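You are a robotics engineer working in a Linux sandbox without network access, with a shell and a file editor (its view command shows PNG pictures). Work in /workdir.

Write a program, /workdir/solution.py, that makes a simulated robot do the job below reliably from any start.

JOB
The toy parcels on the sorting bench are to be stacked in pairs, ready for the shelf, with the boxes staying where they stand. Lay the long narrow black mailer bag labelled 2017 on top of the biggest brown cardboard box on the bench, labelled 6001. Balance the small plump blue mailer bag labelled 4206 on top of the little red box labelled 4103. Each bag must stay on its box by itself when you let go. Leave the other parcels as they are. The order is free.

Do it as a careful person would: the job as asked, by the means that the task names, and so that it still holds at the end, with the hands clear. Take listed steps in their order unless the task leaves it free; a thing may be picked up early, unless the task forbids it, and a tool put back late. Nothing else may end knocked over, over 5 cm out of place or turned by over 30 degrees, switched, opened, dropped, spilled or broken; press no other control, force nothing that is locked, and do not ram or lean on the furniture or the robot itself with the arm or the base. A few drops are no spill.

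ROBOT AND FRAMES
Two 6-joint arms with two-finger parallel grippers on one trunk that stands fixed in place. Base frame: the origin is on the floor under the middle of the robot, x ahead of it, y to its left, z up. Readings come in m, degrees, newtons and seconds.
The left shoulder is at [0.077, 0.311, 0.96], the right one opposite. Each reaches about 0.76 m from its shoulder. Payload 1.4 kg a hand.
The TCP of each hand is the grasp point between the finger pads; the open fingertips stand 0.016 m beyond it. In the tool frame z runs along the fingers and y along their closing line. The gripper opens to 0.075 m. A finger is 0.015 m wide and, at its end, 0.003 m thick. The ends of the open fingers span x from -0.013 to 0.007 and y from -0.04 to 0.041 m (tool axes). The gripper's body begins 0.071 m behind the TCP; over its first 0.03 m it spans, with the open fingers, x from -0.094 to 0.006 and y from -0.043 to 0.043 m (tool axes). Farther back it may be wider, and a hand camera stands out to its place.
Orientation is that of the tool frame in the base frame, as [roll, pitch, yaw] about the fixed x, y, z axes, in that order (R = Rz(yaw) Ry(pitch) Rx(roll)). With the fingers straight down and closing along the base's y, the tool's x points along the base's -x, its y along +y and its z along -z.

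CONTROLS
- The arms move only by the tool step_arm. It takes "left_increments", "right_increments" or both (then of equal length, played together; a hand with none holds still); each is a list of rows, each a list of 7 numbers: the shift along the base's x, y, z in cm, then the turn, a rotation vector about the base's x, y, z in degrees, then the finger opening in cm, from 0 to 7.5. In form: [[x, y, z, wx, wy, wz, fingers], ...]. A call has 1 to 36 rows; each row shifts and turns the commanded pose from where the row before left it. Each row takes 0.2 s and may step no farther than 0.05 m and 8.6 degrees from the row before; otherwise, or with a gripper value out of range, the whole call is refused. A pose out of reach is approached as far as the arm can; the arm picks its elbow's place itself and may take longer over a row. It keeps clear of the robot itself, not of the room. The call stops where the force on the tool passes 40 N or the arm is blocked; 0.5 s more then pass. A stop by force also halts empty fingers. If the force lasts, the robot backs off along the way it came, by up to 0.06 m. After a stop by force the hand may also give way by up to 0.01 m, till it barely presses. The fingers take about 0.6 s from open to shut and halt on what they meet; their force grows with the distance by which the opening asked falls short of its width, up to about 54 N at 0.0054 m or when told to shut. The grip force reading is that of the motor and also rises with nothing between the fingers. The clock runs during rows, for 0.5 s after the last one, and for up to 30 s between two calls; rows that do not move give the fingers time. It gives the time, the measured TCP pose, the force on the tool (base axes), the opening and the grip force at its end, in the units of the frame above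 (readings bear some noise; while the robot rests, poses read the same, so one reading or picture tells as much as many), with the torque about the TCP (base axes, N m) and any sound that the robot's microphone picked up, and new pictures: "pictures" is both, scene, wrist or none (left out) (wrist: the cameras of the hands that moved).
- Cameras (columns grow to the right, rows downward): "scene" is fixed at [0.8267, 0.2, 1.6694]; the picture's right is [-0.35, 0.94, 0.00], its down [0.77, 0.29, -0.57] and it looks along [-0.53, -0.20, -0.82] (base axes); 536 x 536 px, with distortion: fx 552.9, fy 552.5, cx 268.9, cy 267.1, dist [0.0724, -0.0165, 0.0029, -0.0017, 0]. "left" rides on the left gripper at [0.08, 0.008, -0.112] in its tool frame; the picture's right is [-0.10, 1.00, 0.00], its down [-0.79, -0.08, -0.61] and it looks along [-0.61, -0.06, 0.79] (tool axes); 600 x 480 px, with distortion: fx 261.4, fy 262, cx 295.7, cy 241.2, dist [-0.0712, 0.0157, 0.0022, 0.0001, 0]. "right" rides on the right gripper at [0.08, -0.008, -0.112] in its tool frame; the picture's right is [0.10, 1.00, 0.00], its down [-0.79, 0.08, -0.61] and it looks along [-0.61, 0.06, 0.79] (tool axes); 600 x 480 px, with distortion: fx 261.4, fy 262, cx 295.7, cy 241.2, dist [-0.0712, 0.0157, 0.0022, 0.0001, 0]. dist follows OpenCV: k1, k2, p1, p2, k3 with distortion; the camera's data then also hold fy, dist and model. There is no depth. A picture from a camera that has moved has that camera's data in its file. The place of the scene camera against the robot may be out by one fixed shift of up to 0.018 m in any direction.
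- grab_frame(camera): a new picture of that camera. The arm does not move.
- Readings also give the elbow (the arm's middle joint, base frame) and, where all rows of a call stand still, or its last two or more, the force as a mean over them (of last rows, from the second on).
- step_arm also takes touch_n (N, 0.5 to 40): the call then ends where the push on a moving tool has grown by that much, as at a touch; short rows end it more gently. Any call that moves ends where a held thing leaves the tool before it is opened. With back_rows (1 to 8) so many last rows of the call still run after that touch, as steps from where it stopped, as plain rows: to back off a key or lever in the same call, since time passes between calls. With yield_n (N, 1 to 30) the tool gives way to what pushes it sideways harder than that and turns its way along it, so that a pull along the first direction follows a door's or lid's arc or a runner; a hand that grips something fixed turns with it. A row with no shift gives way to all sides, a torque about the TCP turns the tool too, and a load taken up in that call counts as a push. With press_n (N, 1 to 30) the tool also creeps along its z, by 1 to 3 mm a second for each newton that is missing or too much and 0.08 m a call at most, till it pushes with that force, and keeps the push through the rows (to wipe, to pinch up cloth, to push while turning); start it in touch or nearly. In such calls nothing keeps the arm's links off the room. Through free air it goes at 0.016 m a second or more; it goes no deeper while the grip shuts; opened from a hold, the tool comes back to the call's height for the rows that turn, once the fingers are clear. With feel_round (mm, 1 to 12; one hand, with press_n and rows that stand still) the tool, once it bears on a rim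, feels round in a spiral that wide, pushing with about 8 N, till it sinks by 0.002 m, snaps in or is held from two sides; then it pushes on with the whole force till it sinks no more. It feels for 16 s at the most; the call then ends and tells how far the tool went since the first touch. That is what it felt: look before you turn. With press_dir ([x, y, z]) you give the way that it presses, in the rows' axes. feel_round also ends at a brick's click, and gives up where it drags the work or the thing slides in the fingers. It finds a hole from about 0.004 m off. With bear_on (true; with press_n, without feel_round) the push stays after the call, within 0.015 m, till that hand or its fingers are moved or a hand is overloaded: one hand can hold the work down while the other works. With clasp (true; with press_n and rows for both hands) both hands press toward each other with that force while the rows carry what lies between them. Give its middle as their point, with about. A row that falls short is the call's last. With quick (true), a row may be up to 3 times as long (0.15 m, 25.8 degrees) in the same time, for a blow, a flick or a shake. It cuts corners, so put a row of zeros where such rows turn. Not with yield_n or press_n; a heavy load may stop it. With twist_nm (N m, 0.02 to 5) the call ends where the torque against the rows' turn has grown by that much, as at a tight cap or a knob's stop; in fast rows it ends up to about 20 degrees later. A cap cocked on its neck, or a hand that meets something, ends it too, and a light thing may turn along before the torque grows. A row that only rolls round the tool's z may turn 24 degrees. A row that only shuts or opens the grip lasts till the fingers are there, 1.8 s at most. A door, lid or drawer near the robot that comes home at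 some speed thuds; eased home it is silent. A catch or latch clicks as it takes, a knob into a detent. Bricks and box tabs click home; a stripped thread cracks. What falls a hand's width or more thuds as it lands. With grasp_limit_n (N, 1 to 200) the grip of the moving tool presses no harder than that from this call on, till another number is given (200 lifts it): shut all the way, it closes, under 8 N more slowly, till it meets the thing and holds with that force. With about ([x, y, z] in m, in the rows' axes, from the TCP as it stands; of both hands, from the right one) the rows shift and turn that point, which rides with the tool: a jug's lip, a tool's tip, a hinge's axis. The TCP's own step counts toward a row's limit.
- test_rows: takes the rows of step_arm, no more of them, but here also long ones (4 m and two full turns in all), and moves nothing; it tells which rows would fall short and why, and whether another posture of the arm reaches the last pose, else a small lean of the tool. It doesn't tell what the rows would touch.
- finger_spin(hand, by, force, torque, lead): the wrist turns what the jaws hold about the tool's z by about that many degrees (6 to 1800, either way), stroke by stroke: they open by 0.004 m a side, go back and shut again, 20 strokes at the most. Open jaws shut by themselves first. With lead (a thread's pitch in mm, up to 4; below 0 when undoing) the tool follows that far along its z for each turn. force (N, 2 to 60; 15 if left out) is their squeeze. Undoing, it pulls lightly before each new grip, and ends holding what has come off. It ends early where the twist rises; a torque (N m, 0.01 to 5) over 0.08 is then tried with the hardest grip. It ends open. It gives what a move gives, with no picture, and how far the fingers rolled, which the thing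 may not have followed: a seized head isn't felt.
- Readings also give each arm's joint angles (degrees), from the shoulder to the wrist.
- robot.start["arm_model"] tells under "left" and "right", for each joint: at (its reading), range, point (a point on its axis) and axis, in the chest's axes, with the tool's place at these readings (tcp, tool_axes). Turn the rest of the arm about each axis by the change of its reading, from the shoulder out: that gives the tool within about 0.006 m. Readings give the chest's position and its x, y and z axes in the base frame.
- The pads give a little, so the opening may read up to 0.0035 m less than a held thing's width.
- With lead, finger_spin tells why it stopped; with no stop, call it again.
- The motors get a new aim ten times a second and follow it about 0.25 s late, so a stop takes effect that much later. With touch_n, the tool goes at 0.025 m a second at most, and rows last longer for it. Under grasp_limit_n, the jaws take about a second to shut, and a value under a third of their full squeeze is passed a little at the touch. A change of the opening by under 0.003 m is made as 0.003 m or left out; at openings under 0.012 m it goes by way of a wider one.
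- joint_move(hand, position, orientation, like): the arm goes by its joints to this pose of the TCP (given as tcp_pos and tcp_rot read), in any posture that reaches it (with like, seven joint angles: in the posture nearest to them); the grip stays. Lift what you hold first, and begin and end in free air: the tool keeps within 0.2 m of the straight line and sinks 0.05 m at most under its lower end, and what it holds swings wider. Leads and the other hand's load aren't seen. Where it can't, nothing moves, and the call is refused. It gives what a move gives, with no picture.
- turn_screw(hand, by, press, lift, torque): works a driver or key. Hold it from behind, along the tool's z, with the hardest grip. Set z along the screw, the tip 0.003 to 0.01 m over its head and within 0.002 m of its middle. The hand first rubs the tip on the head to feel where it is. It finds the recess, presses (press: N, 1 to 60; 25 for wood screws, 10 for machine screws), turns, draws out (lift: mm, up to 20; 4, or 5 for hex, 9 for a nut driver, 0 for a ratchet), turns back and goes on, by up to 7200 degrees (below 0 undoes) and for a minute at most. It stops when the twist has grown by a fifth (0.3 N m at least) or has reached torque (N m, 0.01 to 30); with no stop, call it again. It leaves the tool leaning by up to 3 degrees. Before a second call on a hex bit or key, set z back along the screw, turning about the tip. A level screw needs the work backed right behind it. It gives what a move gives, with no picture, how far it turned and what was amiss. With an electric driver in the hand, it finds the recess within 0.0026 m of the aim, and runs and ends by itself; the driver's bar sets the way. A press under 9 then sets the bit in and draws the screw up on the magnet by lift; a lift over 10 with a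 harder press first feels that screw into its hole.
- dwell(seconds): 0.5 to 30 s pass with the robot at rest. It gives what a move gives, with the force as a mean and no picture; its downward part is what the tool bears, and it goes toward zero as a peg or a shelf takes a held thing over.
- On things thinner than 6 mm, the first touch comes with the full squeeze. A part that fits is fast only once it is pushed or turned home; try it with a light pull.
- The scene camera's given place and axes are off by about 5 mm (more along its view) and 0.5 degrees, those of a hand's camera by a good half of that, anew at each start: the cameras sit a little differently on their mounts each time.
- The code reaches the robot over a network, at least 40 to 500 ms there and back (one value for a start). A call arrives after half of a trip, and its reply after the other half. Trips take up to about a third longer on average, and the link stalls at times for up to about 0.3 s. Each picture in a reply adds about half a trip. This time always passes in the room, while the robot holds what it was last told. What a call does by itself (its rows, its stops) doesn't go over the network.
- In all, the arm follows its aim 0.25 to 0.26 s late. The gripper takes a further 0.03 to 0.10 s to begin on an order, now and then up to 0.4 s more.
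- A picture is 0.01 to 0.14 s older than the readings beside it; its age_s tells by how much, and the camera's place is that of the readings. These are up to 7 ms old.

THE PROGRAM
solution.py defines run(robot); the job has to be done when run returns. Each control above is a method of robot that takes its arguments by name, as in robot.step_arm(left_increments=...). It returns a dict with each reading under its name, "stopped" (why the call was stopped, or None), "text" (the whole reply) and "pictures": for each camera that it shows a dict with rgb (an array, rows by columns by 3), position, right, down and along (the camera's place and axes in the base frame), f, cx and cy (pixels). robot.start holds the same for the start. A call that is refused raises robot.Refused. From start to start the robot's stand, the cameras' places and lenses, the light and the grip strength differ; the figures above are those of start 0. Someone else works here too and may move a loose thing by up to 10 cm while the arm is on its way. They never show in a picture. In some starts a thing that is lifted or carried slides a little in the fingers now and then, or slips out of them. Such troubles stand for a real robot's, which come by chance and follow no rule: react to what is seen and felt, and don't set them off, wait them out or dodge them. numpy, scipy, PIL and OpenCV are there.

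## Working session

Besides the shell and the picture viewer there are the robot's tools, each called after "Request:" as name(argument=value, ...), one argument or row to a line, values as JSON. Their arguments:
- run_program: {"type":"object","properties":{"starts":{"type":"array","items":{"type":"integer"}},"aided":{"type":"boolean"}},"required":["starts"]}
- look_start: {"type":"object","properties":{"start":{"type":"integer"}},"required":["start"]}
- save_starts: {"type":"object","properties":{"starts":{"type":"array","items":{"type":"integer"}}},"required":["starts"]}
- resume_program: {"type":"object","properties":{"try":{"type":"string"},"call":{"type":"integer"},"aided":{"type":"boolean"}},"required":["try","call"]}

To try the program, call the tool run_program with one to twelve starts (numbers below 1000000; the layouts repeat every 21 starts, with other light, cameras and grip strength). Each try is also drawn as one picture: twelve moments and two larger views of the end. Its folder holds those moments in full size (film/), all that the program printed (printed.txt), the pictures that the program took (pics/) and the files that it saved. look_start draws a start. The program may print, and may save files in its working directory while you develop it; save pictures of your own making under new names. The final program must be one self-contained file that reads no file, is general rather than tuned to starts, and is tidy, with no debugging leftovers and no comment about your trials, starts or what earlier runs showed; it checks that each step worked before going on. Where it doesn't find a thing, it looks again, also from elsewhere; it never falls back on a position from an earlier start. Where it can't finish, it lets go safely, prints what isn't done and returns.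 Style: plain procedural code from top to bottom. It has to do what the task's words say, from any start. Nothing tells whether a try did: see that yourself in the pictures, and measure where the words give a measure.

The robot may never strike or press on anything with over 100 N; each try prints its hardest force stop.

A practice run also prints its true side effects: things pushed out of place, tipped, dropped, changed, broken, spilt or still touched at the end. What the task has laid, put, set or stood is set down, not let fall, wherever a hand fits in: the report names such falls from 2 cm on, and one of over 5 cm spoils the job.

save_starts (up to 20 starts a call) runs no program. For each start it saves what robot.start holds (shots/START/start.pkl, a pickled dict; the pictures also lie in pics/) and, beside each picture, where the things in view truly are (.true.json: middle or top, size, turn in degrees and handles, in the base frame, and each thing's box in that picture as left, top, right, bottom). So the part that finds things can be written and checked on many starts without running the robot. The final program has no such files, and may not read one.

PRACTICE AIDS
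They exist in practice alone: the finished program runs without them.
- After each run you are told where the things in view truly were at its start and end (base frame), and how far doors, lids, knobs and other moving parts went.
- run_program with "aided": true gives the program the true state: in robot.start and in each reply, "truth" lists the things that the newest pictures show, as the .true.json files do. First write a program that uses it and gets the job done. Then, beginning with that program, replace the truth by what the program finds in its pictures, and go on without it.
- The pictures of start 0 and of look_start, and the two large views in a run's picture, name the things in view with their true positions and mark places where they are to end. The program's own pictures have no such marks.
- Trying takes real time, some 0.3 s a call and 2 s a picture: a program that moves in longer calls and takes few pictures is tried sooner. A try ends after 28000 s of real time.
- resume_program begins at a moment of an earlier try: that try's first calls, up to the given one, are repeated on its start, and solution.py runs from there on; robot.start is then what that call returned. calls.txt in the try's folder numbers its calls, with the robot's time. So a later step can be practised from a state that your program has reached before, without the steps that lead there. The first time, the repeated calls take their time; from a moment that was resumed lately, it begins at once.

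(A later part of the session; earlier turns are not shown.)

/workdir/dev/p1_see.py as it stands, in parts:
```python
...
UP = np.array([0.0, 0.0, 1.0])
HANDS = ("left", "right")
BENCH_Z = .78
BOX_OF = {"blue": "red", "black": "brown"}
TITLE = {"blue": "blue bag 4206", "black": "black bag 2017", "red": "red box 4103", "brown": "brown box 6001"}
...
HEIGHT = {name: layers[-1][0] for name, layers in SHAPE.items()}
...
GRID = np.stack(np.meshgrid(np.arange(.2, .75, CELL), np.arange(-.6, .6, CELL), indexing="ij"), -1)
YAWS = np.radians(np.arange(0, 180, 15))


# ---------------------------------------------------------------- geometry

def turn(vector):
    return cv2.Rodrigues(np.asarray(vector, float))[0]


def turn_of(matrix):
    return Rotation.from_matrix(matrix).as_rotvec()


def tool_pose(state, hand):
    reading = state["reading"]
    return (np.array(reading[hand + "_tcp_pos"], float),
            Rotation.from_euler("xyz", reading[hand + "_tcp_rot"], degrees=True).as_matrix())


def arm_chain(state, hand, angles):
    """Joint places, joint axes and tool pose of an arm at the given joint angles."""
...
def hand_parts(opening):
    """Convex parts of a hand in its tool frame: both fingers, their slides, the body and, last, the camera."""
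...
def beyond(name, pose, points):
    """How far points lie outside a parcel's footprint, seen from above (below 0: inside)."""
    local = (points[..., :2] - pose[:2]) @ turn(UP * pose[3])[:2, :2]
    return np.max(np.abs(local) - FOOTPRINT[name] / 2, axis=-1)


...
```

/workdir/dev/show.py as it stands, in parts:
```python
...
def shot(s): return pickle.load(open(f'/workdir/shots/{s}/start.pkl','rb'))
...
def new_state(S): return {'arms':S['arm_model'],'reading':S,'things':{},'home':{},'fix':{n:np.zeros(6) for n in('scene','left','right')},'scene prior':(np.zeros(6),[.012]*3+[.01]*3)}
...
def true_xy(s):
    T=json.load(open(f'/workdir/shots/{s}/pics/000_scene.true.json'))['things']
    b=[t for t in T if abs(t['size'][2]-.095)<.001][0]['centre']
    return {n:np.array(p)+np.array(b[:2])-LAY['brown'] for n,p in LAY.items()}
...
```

```bash
cd /workdir; for d in runs/007_* runs/008_*; do echo "$d $(tail -1 $d/printed.txt | cut -c1-260)"; done; cat runs/007_start9/log.txt | cut -c1-150 | head -40; ls runs/007_start9/pics | head -30
```

```text
runs/007_start0 z0.79 g2.5 0: z=0.803 F=8.3 S z=0.800 gf=3.6 [6,-3,-16] [5,-6,-16][-29,-30,-17,-14] gf=3.5 open [4,-4,-14][5,-4,-25][3,-1,-58] END [-7. -2.] 0.796
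runs/007_start1 z0.8 g2.5 0: z=0.814 F=7.3 S z=0.811 gf=4.6 [6,-3,-20] [8,-1,-20][-30,-23,-26,-22] gf=4.1 open [7,2,-21][6,3,-45][7,2,-71] END [-1.  2.] 0.796
runs/007_start11 z0.785 g2.5 1: z=0.799 F=7.4 z=0.795 F=6.0 S z=0.797 gf=4.7 [-4,-3,-6] [-5,-5,-9][4,-12,-18,-36] gf=2.7 open [-6,-7,-16][-4,-8,-30][-3,-8,-54] END [-15.  -8.] 0.796
runs/007_start13 z0.8 g2.5 0: z=0.813 F=6.8 z=0.809 gf=3.5 [4,-1,-28] [-4,4,-51][-56,-59,-57,-52] gf=0.1 open [-9,10,-20][-8,12,-44][-8,12,-67] END [-16.  12.] 0.796
runs/007_start16 z0.8 g2.5 0: z=0.811 F=8.4 z=0.808 gf=5.3 [3,-2,-22] [3,-2,-25][-42,-40,-13,-23] gf=3.6 open [2,0,-20][4,-2,-36][4,-2,-67] END [-4. -1.] 0.796
runs/007_start2 z0.785 g2.5 1: z=0.804 F=10.2 z=0.802 F=8.1 z=0.800 gf=6.2 s [-1,-7,-16] [-1,-6,-17][-19,-23,-24,-29] gf=3.2 open [0,-5,-17][1,-6,-34][-2,-6,-64] END [-9. -6.] 0.796
runs/007_start3 z0.79 g2.5 0: z=0.800 F=7.0 z=0.795 gf=5.5 s [33,-10,-153] [-413,-81,-947][] gf=0.1 open [-413,-80,-908][-413,-80,-928][-414,-81,-951] END [-420.  -80.] -0.095
runs/007_start5 z0.785 g2.5 1: z=0.802 F=8.0 z=0.802 F=7.4 z=0.801 gf=6.3 [-2,-8,-14] [-1,-4,-16][-26,-31,-11,-23] gf=4.7 open [-1,-3,-16][-1,-5,-35][-1,-5,-61] END [-8. -3.] 0.796
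runs/007_start6 z0.79 g2.5 0: z=0.805 F=10.7 S z=0.804 gf=8.2 [1,1,-11] [2,3,-19][-26,-28,-20,-23] gf=3.1 open [2,7,-15][4,9,-30][2,8,-54] END [-9. 10.] 0.796
runs/007_start7 z0.8 g2.5 0: z=0.813 F=6.5 S z=0.811 gf=3.3 [6,-4,-26] [35,120,-130][-108,-158,-110,-158] gf=0.1 open [-511,-31,-910][35,119,-110][-511,-31,-960] END [ 26. 121.] 0.720
runs/007_start8 z0.785 g2.5 1: z=0.805 F=10.8 z=0.805 F=5.3 z=0.804 gf=6.3 [-1,0,-19] [-1,1,-23][-52,-45,-8,-5] gf=3.0 open [-2,4,-17][2,-1,-32][1,-1,-63] END [-10.   1.] 0.796
runs/007_start9 z0.79 g2.5 0: z=0.803 F=9.8 z=0.799 gf=6.4 s s [5,0,-18] [6,-2,-17][-21,-21,-25,-24] gf=3.8 open [4,-1,-15][7,4,-23][5,14,-56] END [-5. 15.] 0.796
runs/008_start0 z0.785 g10 0: z=0.802 F=9.0 k2 o=0.0115 z=0.801 gf=7.7 [6,-3,-14] [7,-9,-17][-37,-57,29,4] [8,-9,-16] o=0.0021 gf=23.6 open [5,-9,-17][10,-6,-33][8,-6,-56] END [-2. -5.] 0.796
runs/008_start1 z0.785 g10 0: z=0.806 F=9.9 k1 o=0.0122 z=0.806 gf=6.9 [4,-4,-18] [5,-2,-21][-21,-40,-9,-25] [8,1,-25] o=0.004 gf=8.3 open [4,3,-28][10,3,-21][9,9,-31] END [-14.  29.] 0.796
runs/008_start11 z0.785 g12 1: z=0.799 F=7.4 z=0.796 F=4.6 k1 o=0.0144 z=0.796 gf=7.4 [-1,-4,-1] [-2,-7,-4][18,1,-18,-38] [-1,-6,-4] o=0.0144 gf=8.4 open [-7,-7,-16][-4,-10,-32][-5,-10,-57] END [-13.  -9.] 0.796
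runs/008_start13 z0.785 g16 0: z=0.802 F=10.2 k2 o=0.0107 z=0.801 gf=15.6 [6,-3,-13] [6,-2,-11][-25,10,-41,-18] [8,-2,-12] o=0.0105 gf=15.6 open [4,6,-10][3,8,-10][2,13,-13] END [ 0. 61.] 0.794
runs/008_start16 z0.785 g12 1: z=0.803 F=10.3 z=0.804 F=6.7 k1 o=0.0131 z=0.810 gf=9.9 [-15,9,-38] [-12,13,-38][-61,-53,-16,0] [-15,12,-39] o=0.0014 gf=26.2 open [-13,5,-21][-11,6,-43][-12,7,-69] END [-19.   7.] 0.796
runs/008_start2 z0.785 g10 0: z=0.802 F=9.8 k1 o=0.0161 z=0.799 gf=7.9 [6,-6,-16] [7,-7,-18][-29,-33,-18,-13] [7,-7,-18] o=0.0131 gf=7.8 open [4,1,-19][5,-1,-31][4,-2,-58] END [-5.  0.] 0.796
runs/008_start3 z0.785 g16 0: z=0.795 F=7.5 k1 o=0.0091 z=0.792 gf=14.5 s [34,3,-152] [-411,-80,-945][] [-411,-80,-945] o=0.0 gf=17.2 open [-412,-80,-906][-411,-80,-924][-411,-80,-950] END [-420.  -80.] -0.095
runs/008_start5 z0.785 g16 0: z=0.800 F=8.3 k1 o=0.0073 z=0.806 gf=22.3 [-8,-5,-15] [-5,-2,-16][27,4,-51,-66] [-2,-2,-19] o=0.0065 gf=16.9 open [-8,-3,-22][-6,-6,-38][-7,-5,-66] END [-14.  -4.] 0.796
runs/008_start6 z0.785 g1.3 0: z=0.804 F=9.0 o=0.0129 z=0.805 gf=0.7 [-19,19,-152] [-410,-81,-946][] [-410,-81,-946] o=0.0129 gf=0.1 open [-412,-80,-907][-410,-81,-924][-411,-81,-949] END [-420.  -80.] -0.095
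runs/008_start7 z0.785 g16 0: z=0.806 F=9.5 k1 o=0.0106 z=0.805 gf=14.3 [3,-3,-15] [2,-3,-17][-15,-1,-49,-32] [2,-5,-16] o=0.008 gf=17.8 open [3,6,-17][2,4,-33][2,4,-69] END [-6.  5.] 0.796
runs/008_start8 z0.785 g1.3 0: z=0.805 F=10.1 o=0.013 z=0.809 gf=6.7 [-7,3,-23] [-5,5,-24][-24,-38,-18,-25] [-5,5,-24] o=0.0124 gf=2.7 open [-4,13,-16][-3,10,-38][-2,9,-66] END [-11.   9.] 0.797
runs/008_start9 z0.785 g12 1: z=0.800 F=10.5 z=0.798 F=8.1 k3 o=0.0067 z=0.802 gf=17.2 [10,-5,-13] [10,-7,-14][-16,-35,3,-15] [11,-4,-19] o=0.005 gf=9.1 open [9,7,-18][11,7,-32][10,8,-58] END [0. 7.] 0.796
  r t=2.5 p=[ 0.256 -0.359  1.008] e=[-4.  1. -2.] Fz=-3.6 o=0.075 gf=0.1  
  l t=5.3 p=[0.371 0.275 0.901] e=[ 2. -2.  1.] Fz=-0.3 o=0.075 gf=0.1  
  l t=7.0 p=[0.412 0.277 0.85 ] e=[-4.  1. -0.] Fz=0.6 o=0.075 gf=0.0  
  l t=8.6 p=[0.413 0.276 0.839] e=[1. 0. 4.] Fz=2.3 o=0.075 gf=0.1  
  l t=10.7 p=[0.42  0.276 0.803] e=[13. -0. 17.] Fz=9.8 o=0.075 gf=0.0  
  l t=12.2 p=[0.42  0.274 0.8  ] e=[13. -2. 13.] Fz=6.8 o=0.0585 gf=1.4  
  l t=13.4 p=[0.42  0.273 0.799] e=[13. -2. 12.] Fz=5.1 o=0.0452 gf=2.5  
  l t=15.3 p=[0.42  0.271 0.799] e=[13. -4. 12.] Fz=5.5 o=0.0265 gf=6.4  
  l t=16.7 p=[0.415 0.272 0.804] e=[ -6.   0. -35.] Fz=-2.7 o=0.0232 gf=5.0 stopped in row 3 (left hand): the held thing left the tool; the comman 
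  l t=18.3 p=[0.413 0.272 0.808] e=[ -8.   1. -31.] Fz=0.2 o=0.0245 gf=3.0 stopped in row 2 (left hand): the held thing left the tool; the comman 
  l t=20.0 p=[0.414 0.272 0.83 ] e=[-7.  0. -9.] Fz=-4.5 o=0.0248 gf=3.8  
  l t=22.1 p=[0.416 0.271 0.947] e=[-5. -0. -8.] Fz=-3.9 o=0.0248 gf=4.3  
  l t=25.8 p=[0.408 0.081 0.941] e=[-4.  1. -4.] Fz=-4.0 o=0.0248 gf=3.8  
  l t=27.3 p=[0.409 0.08  0.918] e=[-3. -0.  1.] Fz=2.3 o=0.0248 gf=4.5  
  l t=28.6 p=[0.412 0.08  0.909] e=[-3. -0.  3.] Fz=1.2 o=0.0248 gf=4.2  
  l t=30.1 p=[0.413 0.08  0.908] e=[-2. -0.  2.] Fz=0.8 o=0.0398 gf=0.2  
  l t=32.2 p=[0.408 0.081 0.921] e=[ -4.   1. -11.] Fz=-2.8 o=0.0447 gf=0.1  
  l t=33.9 p=[0.41  0.081 0.949] e=[-2.  1. -9.] Fz=-2.8 o=0.0548 gf=0.0  
  l t=35.6 p=[0.385 0.079 1.004] e=[-2. -1. -8.] Fz=-3.1 o=0.0747 gf=0.0  
000_left.json
000_left.png
000_right.json
000_right.png
000_scene.json
000_scene.png
002_left.json
002_left.png
004_left.json
004_left.png
015_left.json
015_left.png
017_left.json
017_left.png
021_left.json
021_left.png
022_left.json
022_left.png
023_left.json
023_left.png
025_left.json
025_left.png
```

```bash
cd /workdir/dev; cat > p2_act.py <<'E'


# ---------------------------------------------------------------- planning

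def hand_rot(heading, lean=0, side=0):
    """Fingers down and closing across heading; their tips lean (degrees) ahead and to the left."""
    ahead = np.array([np.cos(heading), np.sin(heading), 0])
    left = np.cross(UP, ahead)
    return turn(ahead * np.radians(side)) @ turn(-left * np.radians(lean)) @ np.c_[-ahead, left, -UP]


def steered(state, hand, rot):
    """The orientation to command so that the hand truly takes rot, by the error that its camera has shown."""
    return turn(-state["fix"][hand][3:]) @ rot


def way_out(rot):
    """The step, per metre of height, that takes the fingers off a bag without pushing it sideways."""
    left = np.cross(UP, np.cross(rot[:, 1], UP))
    return UP - left * rot[2, 1] / (left @ left)


def reachable(state, hand, pos, rot):
    """Whether the arm reaches a pose with a few degrees to spare at every joint."""
    model = state["arms"][hand]
    low, high = np.array(model["range"], float).T
    spare = np.minimum(3, (high - low) / 2) - 1e-6
    angles = np.array(model["at"], float)
    for _ in range(15):
        points, axes, tcp, tool = arm_chain(state, hand, angles)
        error = np.r_[pos - tcp, .2 * turn_of(rot @ tool.T)]
        if np.linalg.norm(error) < 1e-3:
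            return bool(np.all((angles >= low + spare) & (angles <= high - spare)))
        jacobian = np.c_[np.cross(axes, tcp - points), .2 * axes].T
        step = np.degrees(jacobian.T @ np.linalg.solve(jacobian @ jacobian.T + 1e-4 * np.eye(6), error))
        angles += step * min(1, 30 / np.abs(step).max())
    return False


def intrusion(state, bag, pos, rot):
    """How deep the open hand at this pose would reach into the parcels around a bag."""
    points = pos + np.concatenate([(part + part[:, None]).reshape(-1, 3) / 2 for part in hand_parts(OPEN / 100)]) @ rot.T
    depths = [np.minimum(.008 - beyond(name, pose, points), pose[2] + HEIGHT[name] + .008 - points[:, 2]).max()
              for name, pose in state["things"].items()
              if name != bag and pose[2] + HEIGHT[name] > state["things"][bag][2] + .02]
    return max([0, *depths])


def grip_point(bag, pose, rot):
    """Where the TCP has to be for the fingertips to straddle the middle of a bag."""
    return pose[:3] + UP * GRIP_HEIGHT[bag] - .014 * rot[:, 2] * [1, 1, 0]


def box_top(state, bag):
    return state["things"][BOX_OF[bag]] + [0, 0, HEIGHT[BOX_OF[bag]], 0]


def plan_setting(state, bag, hand, heading, lean, side):
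    """Cost and hand orientation for setting a bag, gripped in this way, on its box (None if out of reach)."""
    top = box_top(state, bag)
    lengthwise, square = ((top[3] - heading + step / 2) % step - step / 2 for step in (np.pi, np.pi / 2))
    swings = (lengthwise, 0), (square, 15), (0, 25)
    options = {(round(swing, 3), more): cost + 10 * abs(swing) + 3 * more
               for (swing, cost), more in itertools.product(swings[::-1], (0, 5, 10))}
    for (swing, more), cost in sorted(options.items(), key=lambda option: option[1]):
        rot = hand_rot(heading + swing, lean + more, side)
        highest = grip_point(bag, top, rot) + way_out(rot) * RISE[bag]
        if reachable(state, hand, highest, steered(state, hand, rot)):
            return cost, rot
    return None


def plan_grip(state, bag):
    """The most upright way to grip a bag that keeps clear of its neighbours and also reaches the top of its box."""
    pose, top = state["things"][bag], box_top(state, bag)
    options = []
    for flip, lean, side in itertools.product((0, np.pi), range(0, 40, 5), range(-25, 30, 5)):
        heading = pose[3] + flip
        rot = hand_rot(heading, lean, side)
        facing_away = np.array([np.cos(heading), np.sin(heading)]) @ (top - pose)[:2] < -.05
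        cost = lean + SIDE_COST[bag] * abs(side) + 10 * facing_away
        cost += 5000 * intrusion(state, bag, grip_point(bag, pose, rot), rot)
        options += [(cost + 60 * (hand != HAND_FOR[bag]), hand, heading, lean, side) for hand in HANDS]
    best = None
    for cost, hand, heading, lean, side in sorted(options):
        if cost >= (best["cost"] if best else 200):
            break
        rot = hand_rot(heading, lean, side)
        pos = grip_point(bag, pose, rot)
        lifted = pos + UP * (max(top[2] - pose[2], 0) + CARRY[bag])
        if all(reachable(state, hand, point, steered(state, hand, rot)) for point in (lifted, pos)):
            setting = plan_setting(state, bag, hand, heading, lean, side)
            if setting and (best is None or cost + setting[0] < best["cost"]):
                best = {"cost": cost + setting[0], "hand": hand, "angles": (heading, lean, side), "pos": pos, "rot": rot}
    return best


# ---------------------------------------------------------------- moving

def holding(state, hand):
    return state["reading"][hand + "_opening"] > .005 and state["reading"][hand + "_finger_force"] > .7


def move(robot, state, hand, pos=None, rot=None, grip=None, pace=.03, wait=0, loaded=False, **options):
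    """Move the commanded pose in a straight line, pace metres a row. Tells whether it got to the end."""
    pos = state["aim"][hand][0] if pos is None else np.array(pos, float)
    rot = state["aim"][hand][1] if rot is None else rot
    grip = state["grip"][hand] = state["grip"][hand] if grip is None else grip
    for _ in range(5):
        from_pos, from_rot = state["aim"][hand]
        shift, swing = (pos - from_pos) * 100, np.degrees(turn_of(rot @ from_rot.T))
        count = int(np.clip(np.ceil(max(np.linalg.norm(shift) / (100 * pace), np.linalg.norm(swing) / 7)), 1, 36 - wait))
        rows = [[*(shift / count).tolist(), *(swing / count).tolist(), grip]] * count + [[0] * 6 + [grip]] * wait
        reading = state["reading"] = robot.step_arm(**{hand + "_increments": rows}, **options)
        arrived = not reading["stopped"] and "out of reach" not in reading["text"]
        state["aim"][hand] = (pos, rot) if arrived else tool_pose(state, hand)
        LOG(state, hand, pos)
        # A soft bag that gives way in the grip is reported as having left it, so the grip force decides.
        if "left the tool" not in (reading["stopped"] or "") or (loaded and not holding(state, hand)):
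            break
    return arrived and (not loaded or holding(state, hand))


def glide(robot, state, hand, pos, **options):
    """Move on so that the measured TCP, which trails the commanded one, arrives at pos."""
    lag = state["aim"][hand][0] - tool_pose(state, hand)[0]
    return move(robot, state, hand, pos + np.clip(lag, -.012, .012), **options)


def travel(robot, state, hand, pos, rot, **options):
    """Take an empty hand to a pose, passing above the parcels."""
    here = tool_pose(state, hand)[0]
    if here[2] < TRAVEL_Z - .015 and np.linalg.norm((pos - here)[:2]) > .08:
        move(robot, state, hand, np.r_[here[:2], TRAVEL_Z])
    return move(robot, state, hand, pos, rot, OPEN, **options)


def park(robot, state, hand):
    if np.linalg.norm(tool_pose(state, hand)[0] - PARK[hand]) > .04:
        travel(robot, state, hand, PARK[hand], hand_rot(0))


def look_from_above(robot, state, hand, point, heading):
    """Look down on a point through the open fingers, the hand tilted outward no more than its reach demands."""
    park(robot, state, HANDS[hand == "left"])
    outward = (point - state["arms"][hand]["point"][0]) * [1, 1, 0]
    for height, tilt in itertools.product((.15, .12), range(0, 45, 5)):
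        rot = turn(np.cross(outward, UP) / np.linalg.norm(outward) * np.radians(tilt)) @ hand_rot(heading)
        pos = point + rot[:, 2] * height / rot[2, 2] - .02 * np.array([np.cos(heading), np.sin(heading), 0])
        if reachable(state, hand, pos, rot):
            break
    travel(robot, state, hand, pos, rot, wait=1, pictures="both")
    look(state)


# ---------------------------------------------------------------- the job

def off_centre(state, bag):
    """How far a bag lies from the middle of its box's top; infinite unless it is seen to rest there."""
    if bag not in state["things"] or BOX_OF[bag] not in state["things"]:
        return np.inf
    offset = state["things"][bag] - box_top(state, bag)
    return np.linalg.norm(offset[:2]) if abs(offset[2]) < .018 else np.inf


def stacked(state, bag, limits):
    return bag in state["set down"] and off_centre(state, bag) < limits[bag]


def find(robot, state, bag):
    """Make sure that a bag and its box are known, if need be by looking along the bench with the hands' cameras."""
    spots = sorted(itertools.product((.43, .55), (.3, .1, -.1, -.3)),
                   key=lambda spot: spot[0] + abs(spot[1] - PARK[HAND_FOR[bag]][1]) / 4)
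    for x, y in spots:
        if bag in state["things"] and BOX_OF[bag] in state["things"]:
            break
        look_from_above(robot, state, HANDS[y < 0], np.array([x, y, BENCH_Z + .07]), 0)
    return bag in state["things"] and BOX_OF[bag] in state["things"]


def approach(robot, state, bag, close):
    """Come to just above a bag, until a look from there shows it where the look before did. Returns the grip."""
    checked = False
    for _ in range(8):
        way = find(robot, state, bag) and not stacked(state, bag, CENTRED) and plan_grip(state, bag)
        if not way:
            return None
        hand, before = way["hand"], state["things"][bag]
        close = close and np.linalg.norm((tool_pose(state, hand)[0] - way["pos"])[:2]) < .15
        if checked and close:
            return way
        if close:
            above = way["pos"] + way_out(way["rot"]) * HOVER[bag]
            move(robot, state, hand, above, steered(state, hand, way["rot"]), OPEN, .02, 1, pictures="both")
            look(state)
        else:
            look_from_above(robot, state, hand, way["pos"], way["angles"][0])
        shift = np.linalg.norm((state["things"].get(bag, before + 1) - before)[:3])
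        checked, close = close and shift < .012, shift < .03
    return None


def pinch(robot, state, bag, way, width):
    """Lower the open fingers over a bag and close them to width. Tells whether they have hold of it."""
    hand, out = way["hand"], way_out(way["rot"])
    move(robot, state, hand, way["pos"] + out * (HOVER[bag] - .02), steered(state, hand, way["rot"]), pace=.012)
    if not glide(robot, state, hand, way["pos"], pace=.012, wait=1):
        return False
    for opening in (5.5, 4):
        move(robot, state, hand, grip=opening)
    move(robot, state, hand, grip=width, wait=2)
    return holding(state, hand)


def let_go(robot, state, bag, hand):
    """Open the fingers by stages and draw them up off the bag."""
    pos, rot = tool_pose(state, hand)
    first, second, third = RELEASE[bag]
    move(robot, state, hand, grip=(state["grip"][hand] + first) / 2)
    move(robot, state, hand, grip=first, wait=2)
    move(robot, state, hand, pos + way_out(rot) * .025, grip=second, pace=.006)
    glide(robot, state, hand, pos + way_out(rot) * (RISE[bag] - .01), grip=third, pace=.01)


def look_at_load(robot, state, bag, way, pos, rot):
    """Carry a bag to pos and see how it hangs there. Tells whether it is still held."""
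    hand = way["hand"]
    if not glide(robot, state, hand, pos, rot=steered(state, hand, rot), pace=.02, wait=1, loaded=True, pictures="both"):
        if not holding(state, hand):
            return False
    tcp = tool_pose(state, hand)[0]
    usual = -grip_point(bag, np.zeros(4), rot) - UP * SAG[bag]
    state["things"][bag] = np.r_[tcp + usual + way["slid"], np.arctan2(-rot[0, 1], rot[1, 1])]
    look(state, held=bag)
    seen = state["things"][bag][:3] - tcp - usual
    way["slid"] = seen - np.clip(seen, -PLAY[bag], PLAY[bag])
    NOTE("   slid", seen * 1000)
    return True


def deliver(robot, state, bag, way):
    """Lift a gripped bag, carry it over its box and lower it until it rests there. Tells whether it does."""
    hand, rot, taken = way["hand"], way["rot"], tool_pose(state, way["hand"])[0]
    way["slid"] = np.zeros(3)
    if not move(robot, state, hand, taken + UP * .03, pace=.008, wait=1, loaded=True):
        return False
    pos = np.r_[taken[:2], max(box_top(state, bag)[2] + GRIP_HEIGHT[bag] + CARRY[bag], taken[2] + .03)]
    for step in range(6):
        if not look_at_load(robot, state, bag, way, pos, rot):
            return False
        setting = BOX_OF[bag] in state["things"] and plan_setting(state, bag, hand, *way["angles"])
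        if not setting:
            break
        rot = setting[1]
        target = grip_point(bag, box_top(state, bag), rot) + UP * SAG[bag] - way["slid"]
        if step and np.linalg.norm((target - tool_pose(state, hand)[0])[:2]) < PLAY[bag]:
            move(robot, state, hand, target + UP * .012, pace=.01, loaded=True)
            return holding(state, hand) and (glide(robot, state, hand, target, pace=.005, wait=1) or True)
        pos = target + UP * (CARRY[bag] - SAG[bag])
    move(robot, state, hand, np.r_[taken[:2], pos[2]], steered(state, hand, way["rot"]), pace=.02, loaded=True)
    move(robot, state, hand, taken + UP * SAG[bag], pace=.01, loaded=True)
    return False


def stack(robot, state, bag):
    """One go at taking a bag and setting it on its box, ending with a look at what came of it."""
    for stage, width in enumerate(GRIP_WIDTHS[bag]):
        way = approach(robot, state, bag, close=stage > 0)
        if way is None:
            return
        state["set down"].discard(bag)
        NOTE("   way", way["hand"], np.round([np.degrees(way["angles"][0]), *way["angles"][1:], way["cost"]]))
        if pinch(robot, state, bag, way, width) and width == GRIP_WIDTHS[bag][-1] and deliver(robot, state, bag, way):
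            state["set down"].add(bag)
        hand = way["hand"]
        left_at, rot = tool_pose(state, hand)
        let_go(robot, state, bag, hand)
    support = box_top(state, bag)[2] if bag in state["set down"] else BENCH_Z
    heading = np.arctan2(-rot[0, 1], rot[1, 1])
    state["things"][bag] = np.r_[left_at[:2], support, heading]
    look_from_above(robot, state, hand, np.r_[left_at[:2], max(left_at[2] - .02, support + GRIP_HEIGHT[bag])], heading)


def run(robot):
    state = {"reading": robot.start, "arms": robot.start["arm_model"], "grip": dict.fromkeys(HANDS, OPEN),
             "fix": dict.fromkeys(("scene", *HANDS), np.zeros(6)), "scene prior": (np.zeros(6), [.012] * 3 + [.01] * 3),
             "things": {}, "home": {}, "set down": set()}
    state["aim"] = {hand: tool_pose(state, hand) for hand in HANDS}
    look(state)
    for _ in range(2):
        for bag in BOX_OF:
            for attempt in range(4):
                if not stacked(state, bag, CENTRED if attempt < 3 else STEADY):
                    stack(robot, state, bag)
        for hand in HANDS:
            park(robot, state, hand)
        state["reading"] = robot.step_arm(**{hand + "_increments": [[0] * 6 + [OPEN]] * 5 for hand in HANDS},
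                                          pictures="both")
        look(state)
        if all(stacked(state, bag, STEADY) for bag in BOX_OF):
            break
    for bag, box in BOX_OF.items():
        if stacked(state, bag, STEADY):
            print(f"The {TITLE[bag]} lies on the {TITLE[box]}, {off_centre(state, bag) * 100:.1f} cm from its middle.")
        else:
            print(f"Not done: the {TITLE[bag]} does not lie on the {TITLE[box]}.")
E
python3 - <<'E'
s=open('/workdir/dev/p1_see.py').read()
s=s.replace('''YAWS = np.radians(np.arange(0, 180, 15))
''','''YAWS = np.radians(np.arange(0, 180, 15))

# Handling. Finger openings are in cm, all else in m.
OPEN = 7.5
PARK = {"left": np.array([.26, .44, 1.01]), "right": np.array([.26, -.36, 1.01])}
TRAVEL_Z = .95
HAND_FOR = {"blue": "right", "black": "left"}
SIDE_COST = {"blue": 1.5, "black": 3}
GRIP_HEIGHT = {"blue": .034, "black": .006}
GRIP_WIDTHS = {"blue": (2.5,), "black": (1.8, 2.2)}
RELEASE = {"blue": (OPEN, OPEN, OPEN), "black": (4, 4.5, 5.5)}
HOVER = {"blue": .075, "black": .075}
SAG = {"blue": .003, "black": .024}
CARRY = {"blue": .035, "black": .07}
RISE = {"blue": .07, "black": .07}
PLAY = {"blue": .009, "black": .016}
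CENTRED = {"blue": .018, "black": .035}
STEADY = {"blue": .03, "black": .055}
''')
open('/workdir/dev/p1_see.py','w').write(s)
E
cat > tail.py <<'E'


import pickle
REC = []
np.set_printoptions(precision=3, suppress=True, linewidth=200)
def NOTE(*a):
    print(*a, file=open('log.txt', 'a'))
def LOG(state, hand, pos):
    r = state['reading']; p, R = tool_pose(state, hand)
    note = [l[:150] for l in r['text'].split('\n') if 'out of reach' in l or 'sound' in l or 'heard' in l]
    NOTE(f"  {hand[0]} t={r['clock']} p={p} e={np.round((p-pos)*1000)} Fz={r[hand+'_wrist_force'][2]} o={r[hand+'_opening']} gf={r[hand+'_finger_force']} {(r['stopped'] or '')[:60]} {note or ''}")
_look = look
def look(state, held=None):
    import copy
    before = copy.deepcopy({k: state[k] for k in ('things', 'home', 'fix', 'scene prior')})
    _look(state, held)
    NOTE(f"LOOK{len(REC)} {held or ''} " + ' | '.join(f"{n} {'/'.join('%.2f' % x for x in state['score'].get(n, []))} {np.round(p[:3]*1000).astype(int).tolist()} {np.degrees(p[3])%180:.0f}".replace(', ', ',') for n, p in state['things'].items()),
         {v['name'][0]: np.degrees(state['fix'][v['name']][3:]).round().tolist() for v in state['views'] if v['name'] != 'scene'})
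    r = {k: v for k, v in state['reading'].items() if k != 'text'}
    r['pictures'] = {n: {**p, 'rgb': cv2.imencode('.png', p['rgb'])[1]} for n, p in r['pictures'].items()}
    REC.append({'reading': r, 'before': before, 'held': held, 'arms': state['arms']})
_run = run
def run(robot):
    try:
        _run(robot)
    finally:
        pickle.dump(REC, open('rec.pkl', 'wb'))
E
cat p1_see.py p2_act.py tail.py > ../solution.py; cd /workdir; cat > dev/t5.py <<'E'
import sys,time; sys.path.insert(0,'/workdir')
import solution as P, numpy as np
from show import shot,true_xy,new_state
for s in (0,1,2):
    S=shot(s); st=new_state(S); st['things']={n:np.r_[p,.78,np.pi/2*(n=='blue')] for n,p in true_xy(s).items()}
    for bag in P.BOX_OF:
        t=time.time(); w=P.plan_grip(st,bag); print(s,bag,w['hand'],w['angles'],w['cost'],w['pos'],P.way_out(w['rot']),-w['rot'][:,2],f'{time.time()-t:.1f}s')
E
cd dev; python3 t5.py
```

```text
0 blue right (np.float64(1.5707963267948966), 0, 0) 15.0 [ 0.41  -0.27   0.814] [0. 0. 1.] [-0. -0.  1.] 0.1s
0 black left (np.float64(0.0), 5, 0) 5.0 [0.415 0.276 0.786] [0. 0. 1.] [-0.087 -0.     0.996] 0.0s
1 blue right (np.float64(1.5707963267948966), 5, 0) 20.0 [ 0.51  -0.321  0.814] [ 0. -0.  1.] [-0.    -0.087  0.996] 0.1s
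1 black left (np.float64(0.0), 25, 0) 25.0 [0.51  0.226 0.786] [0. 0. 1.] [-0.423 -0.     0.906] 0.1s
2 blue right (np.float64(1.5707963267948966), 0, 0) 15.0 [ 0.46  -0.32   0.814] [0. 0. 1.] [-0. -0.  1.] 0.1s
2 black left (np.float64(0.0), 15, 0) 15.0 [0.462 0.226 0.786] [0. 0. 1.] [-0.259 -0.     0.966] 0.1s
```

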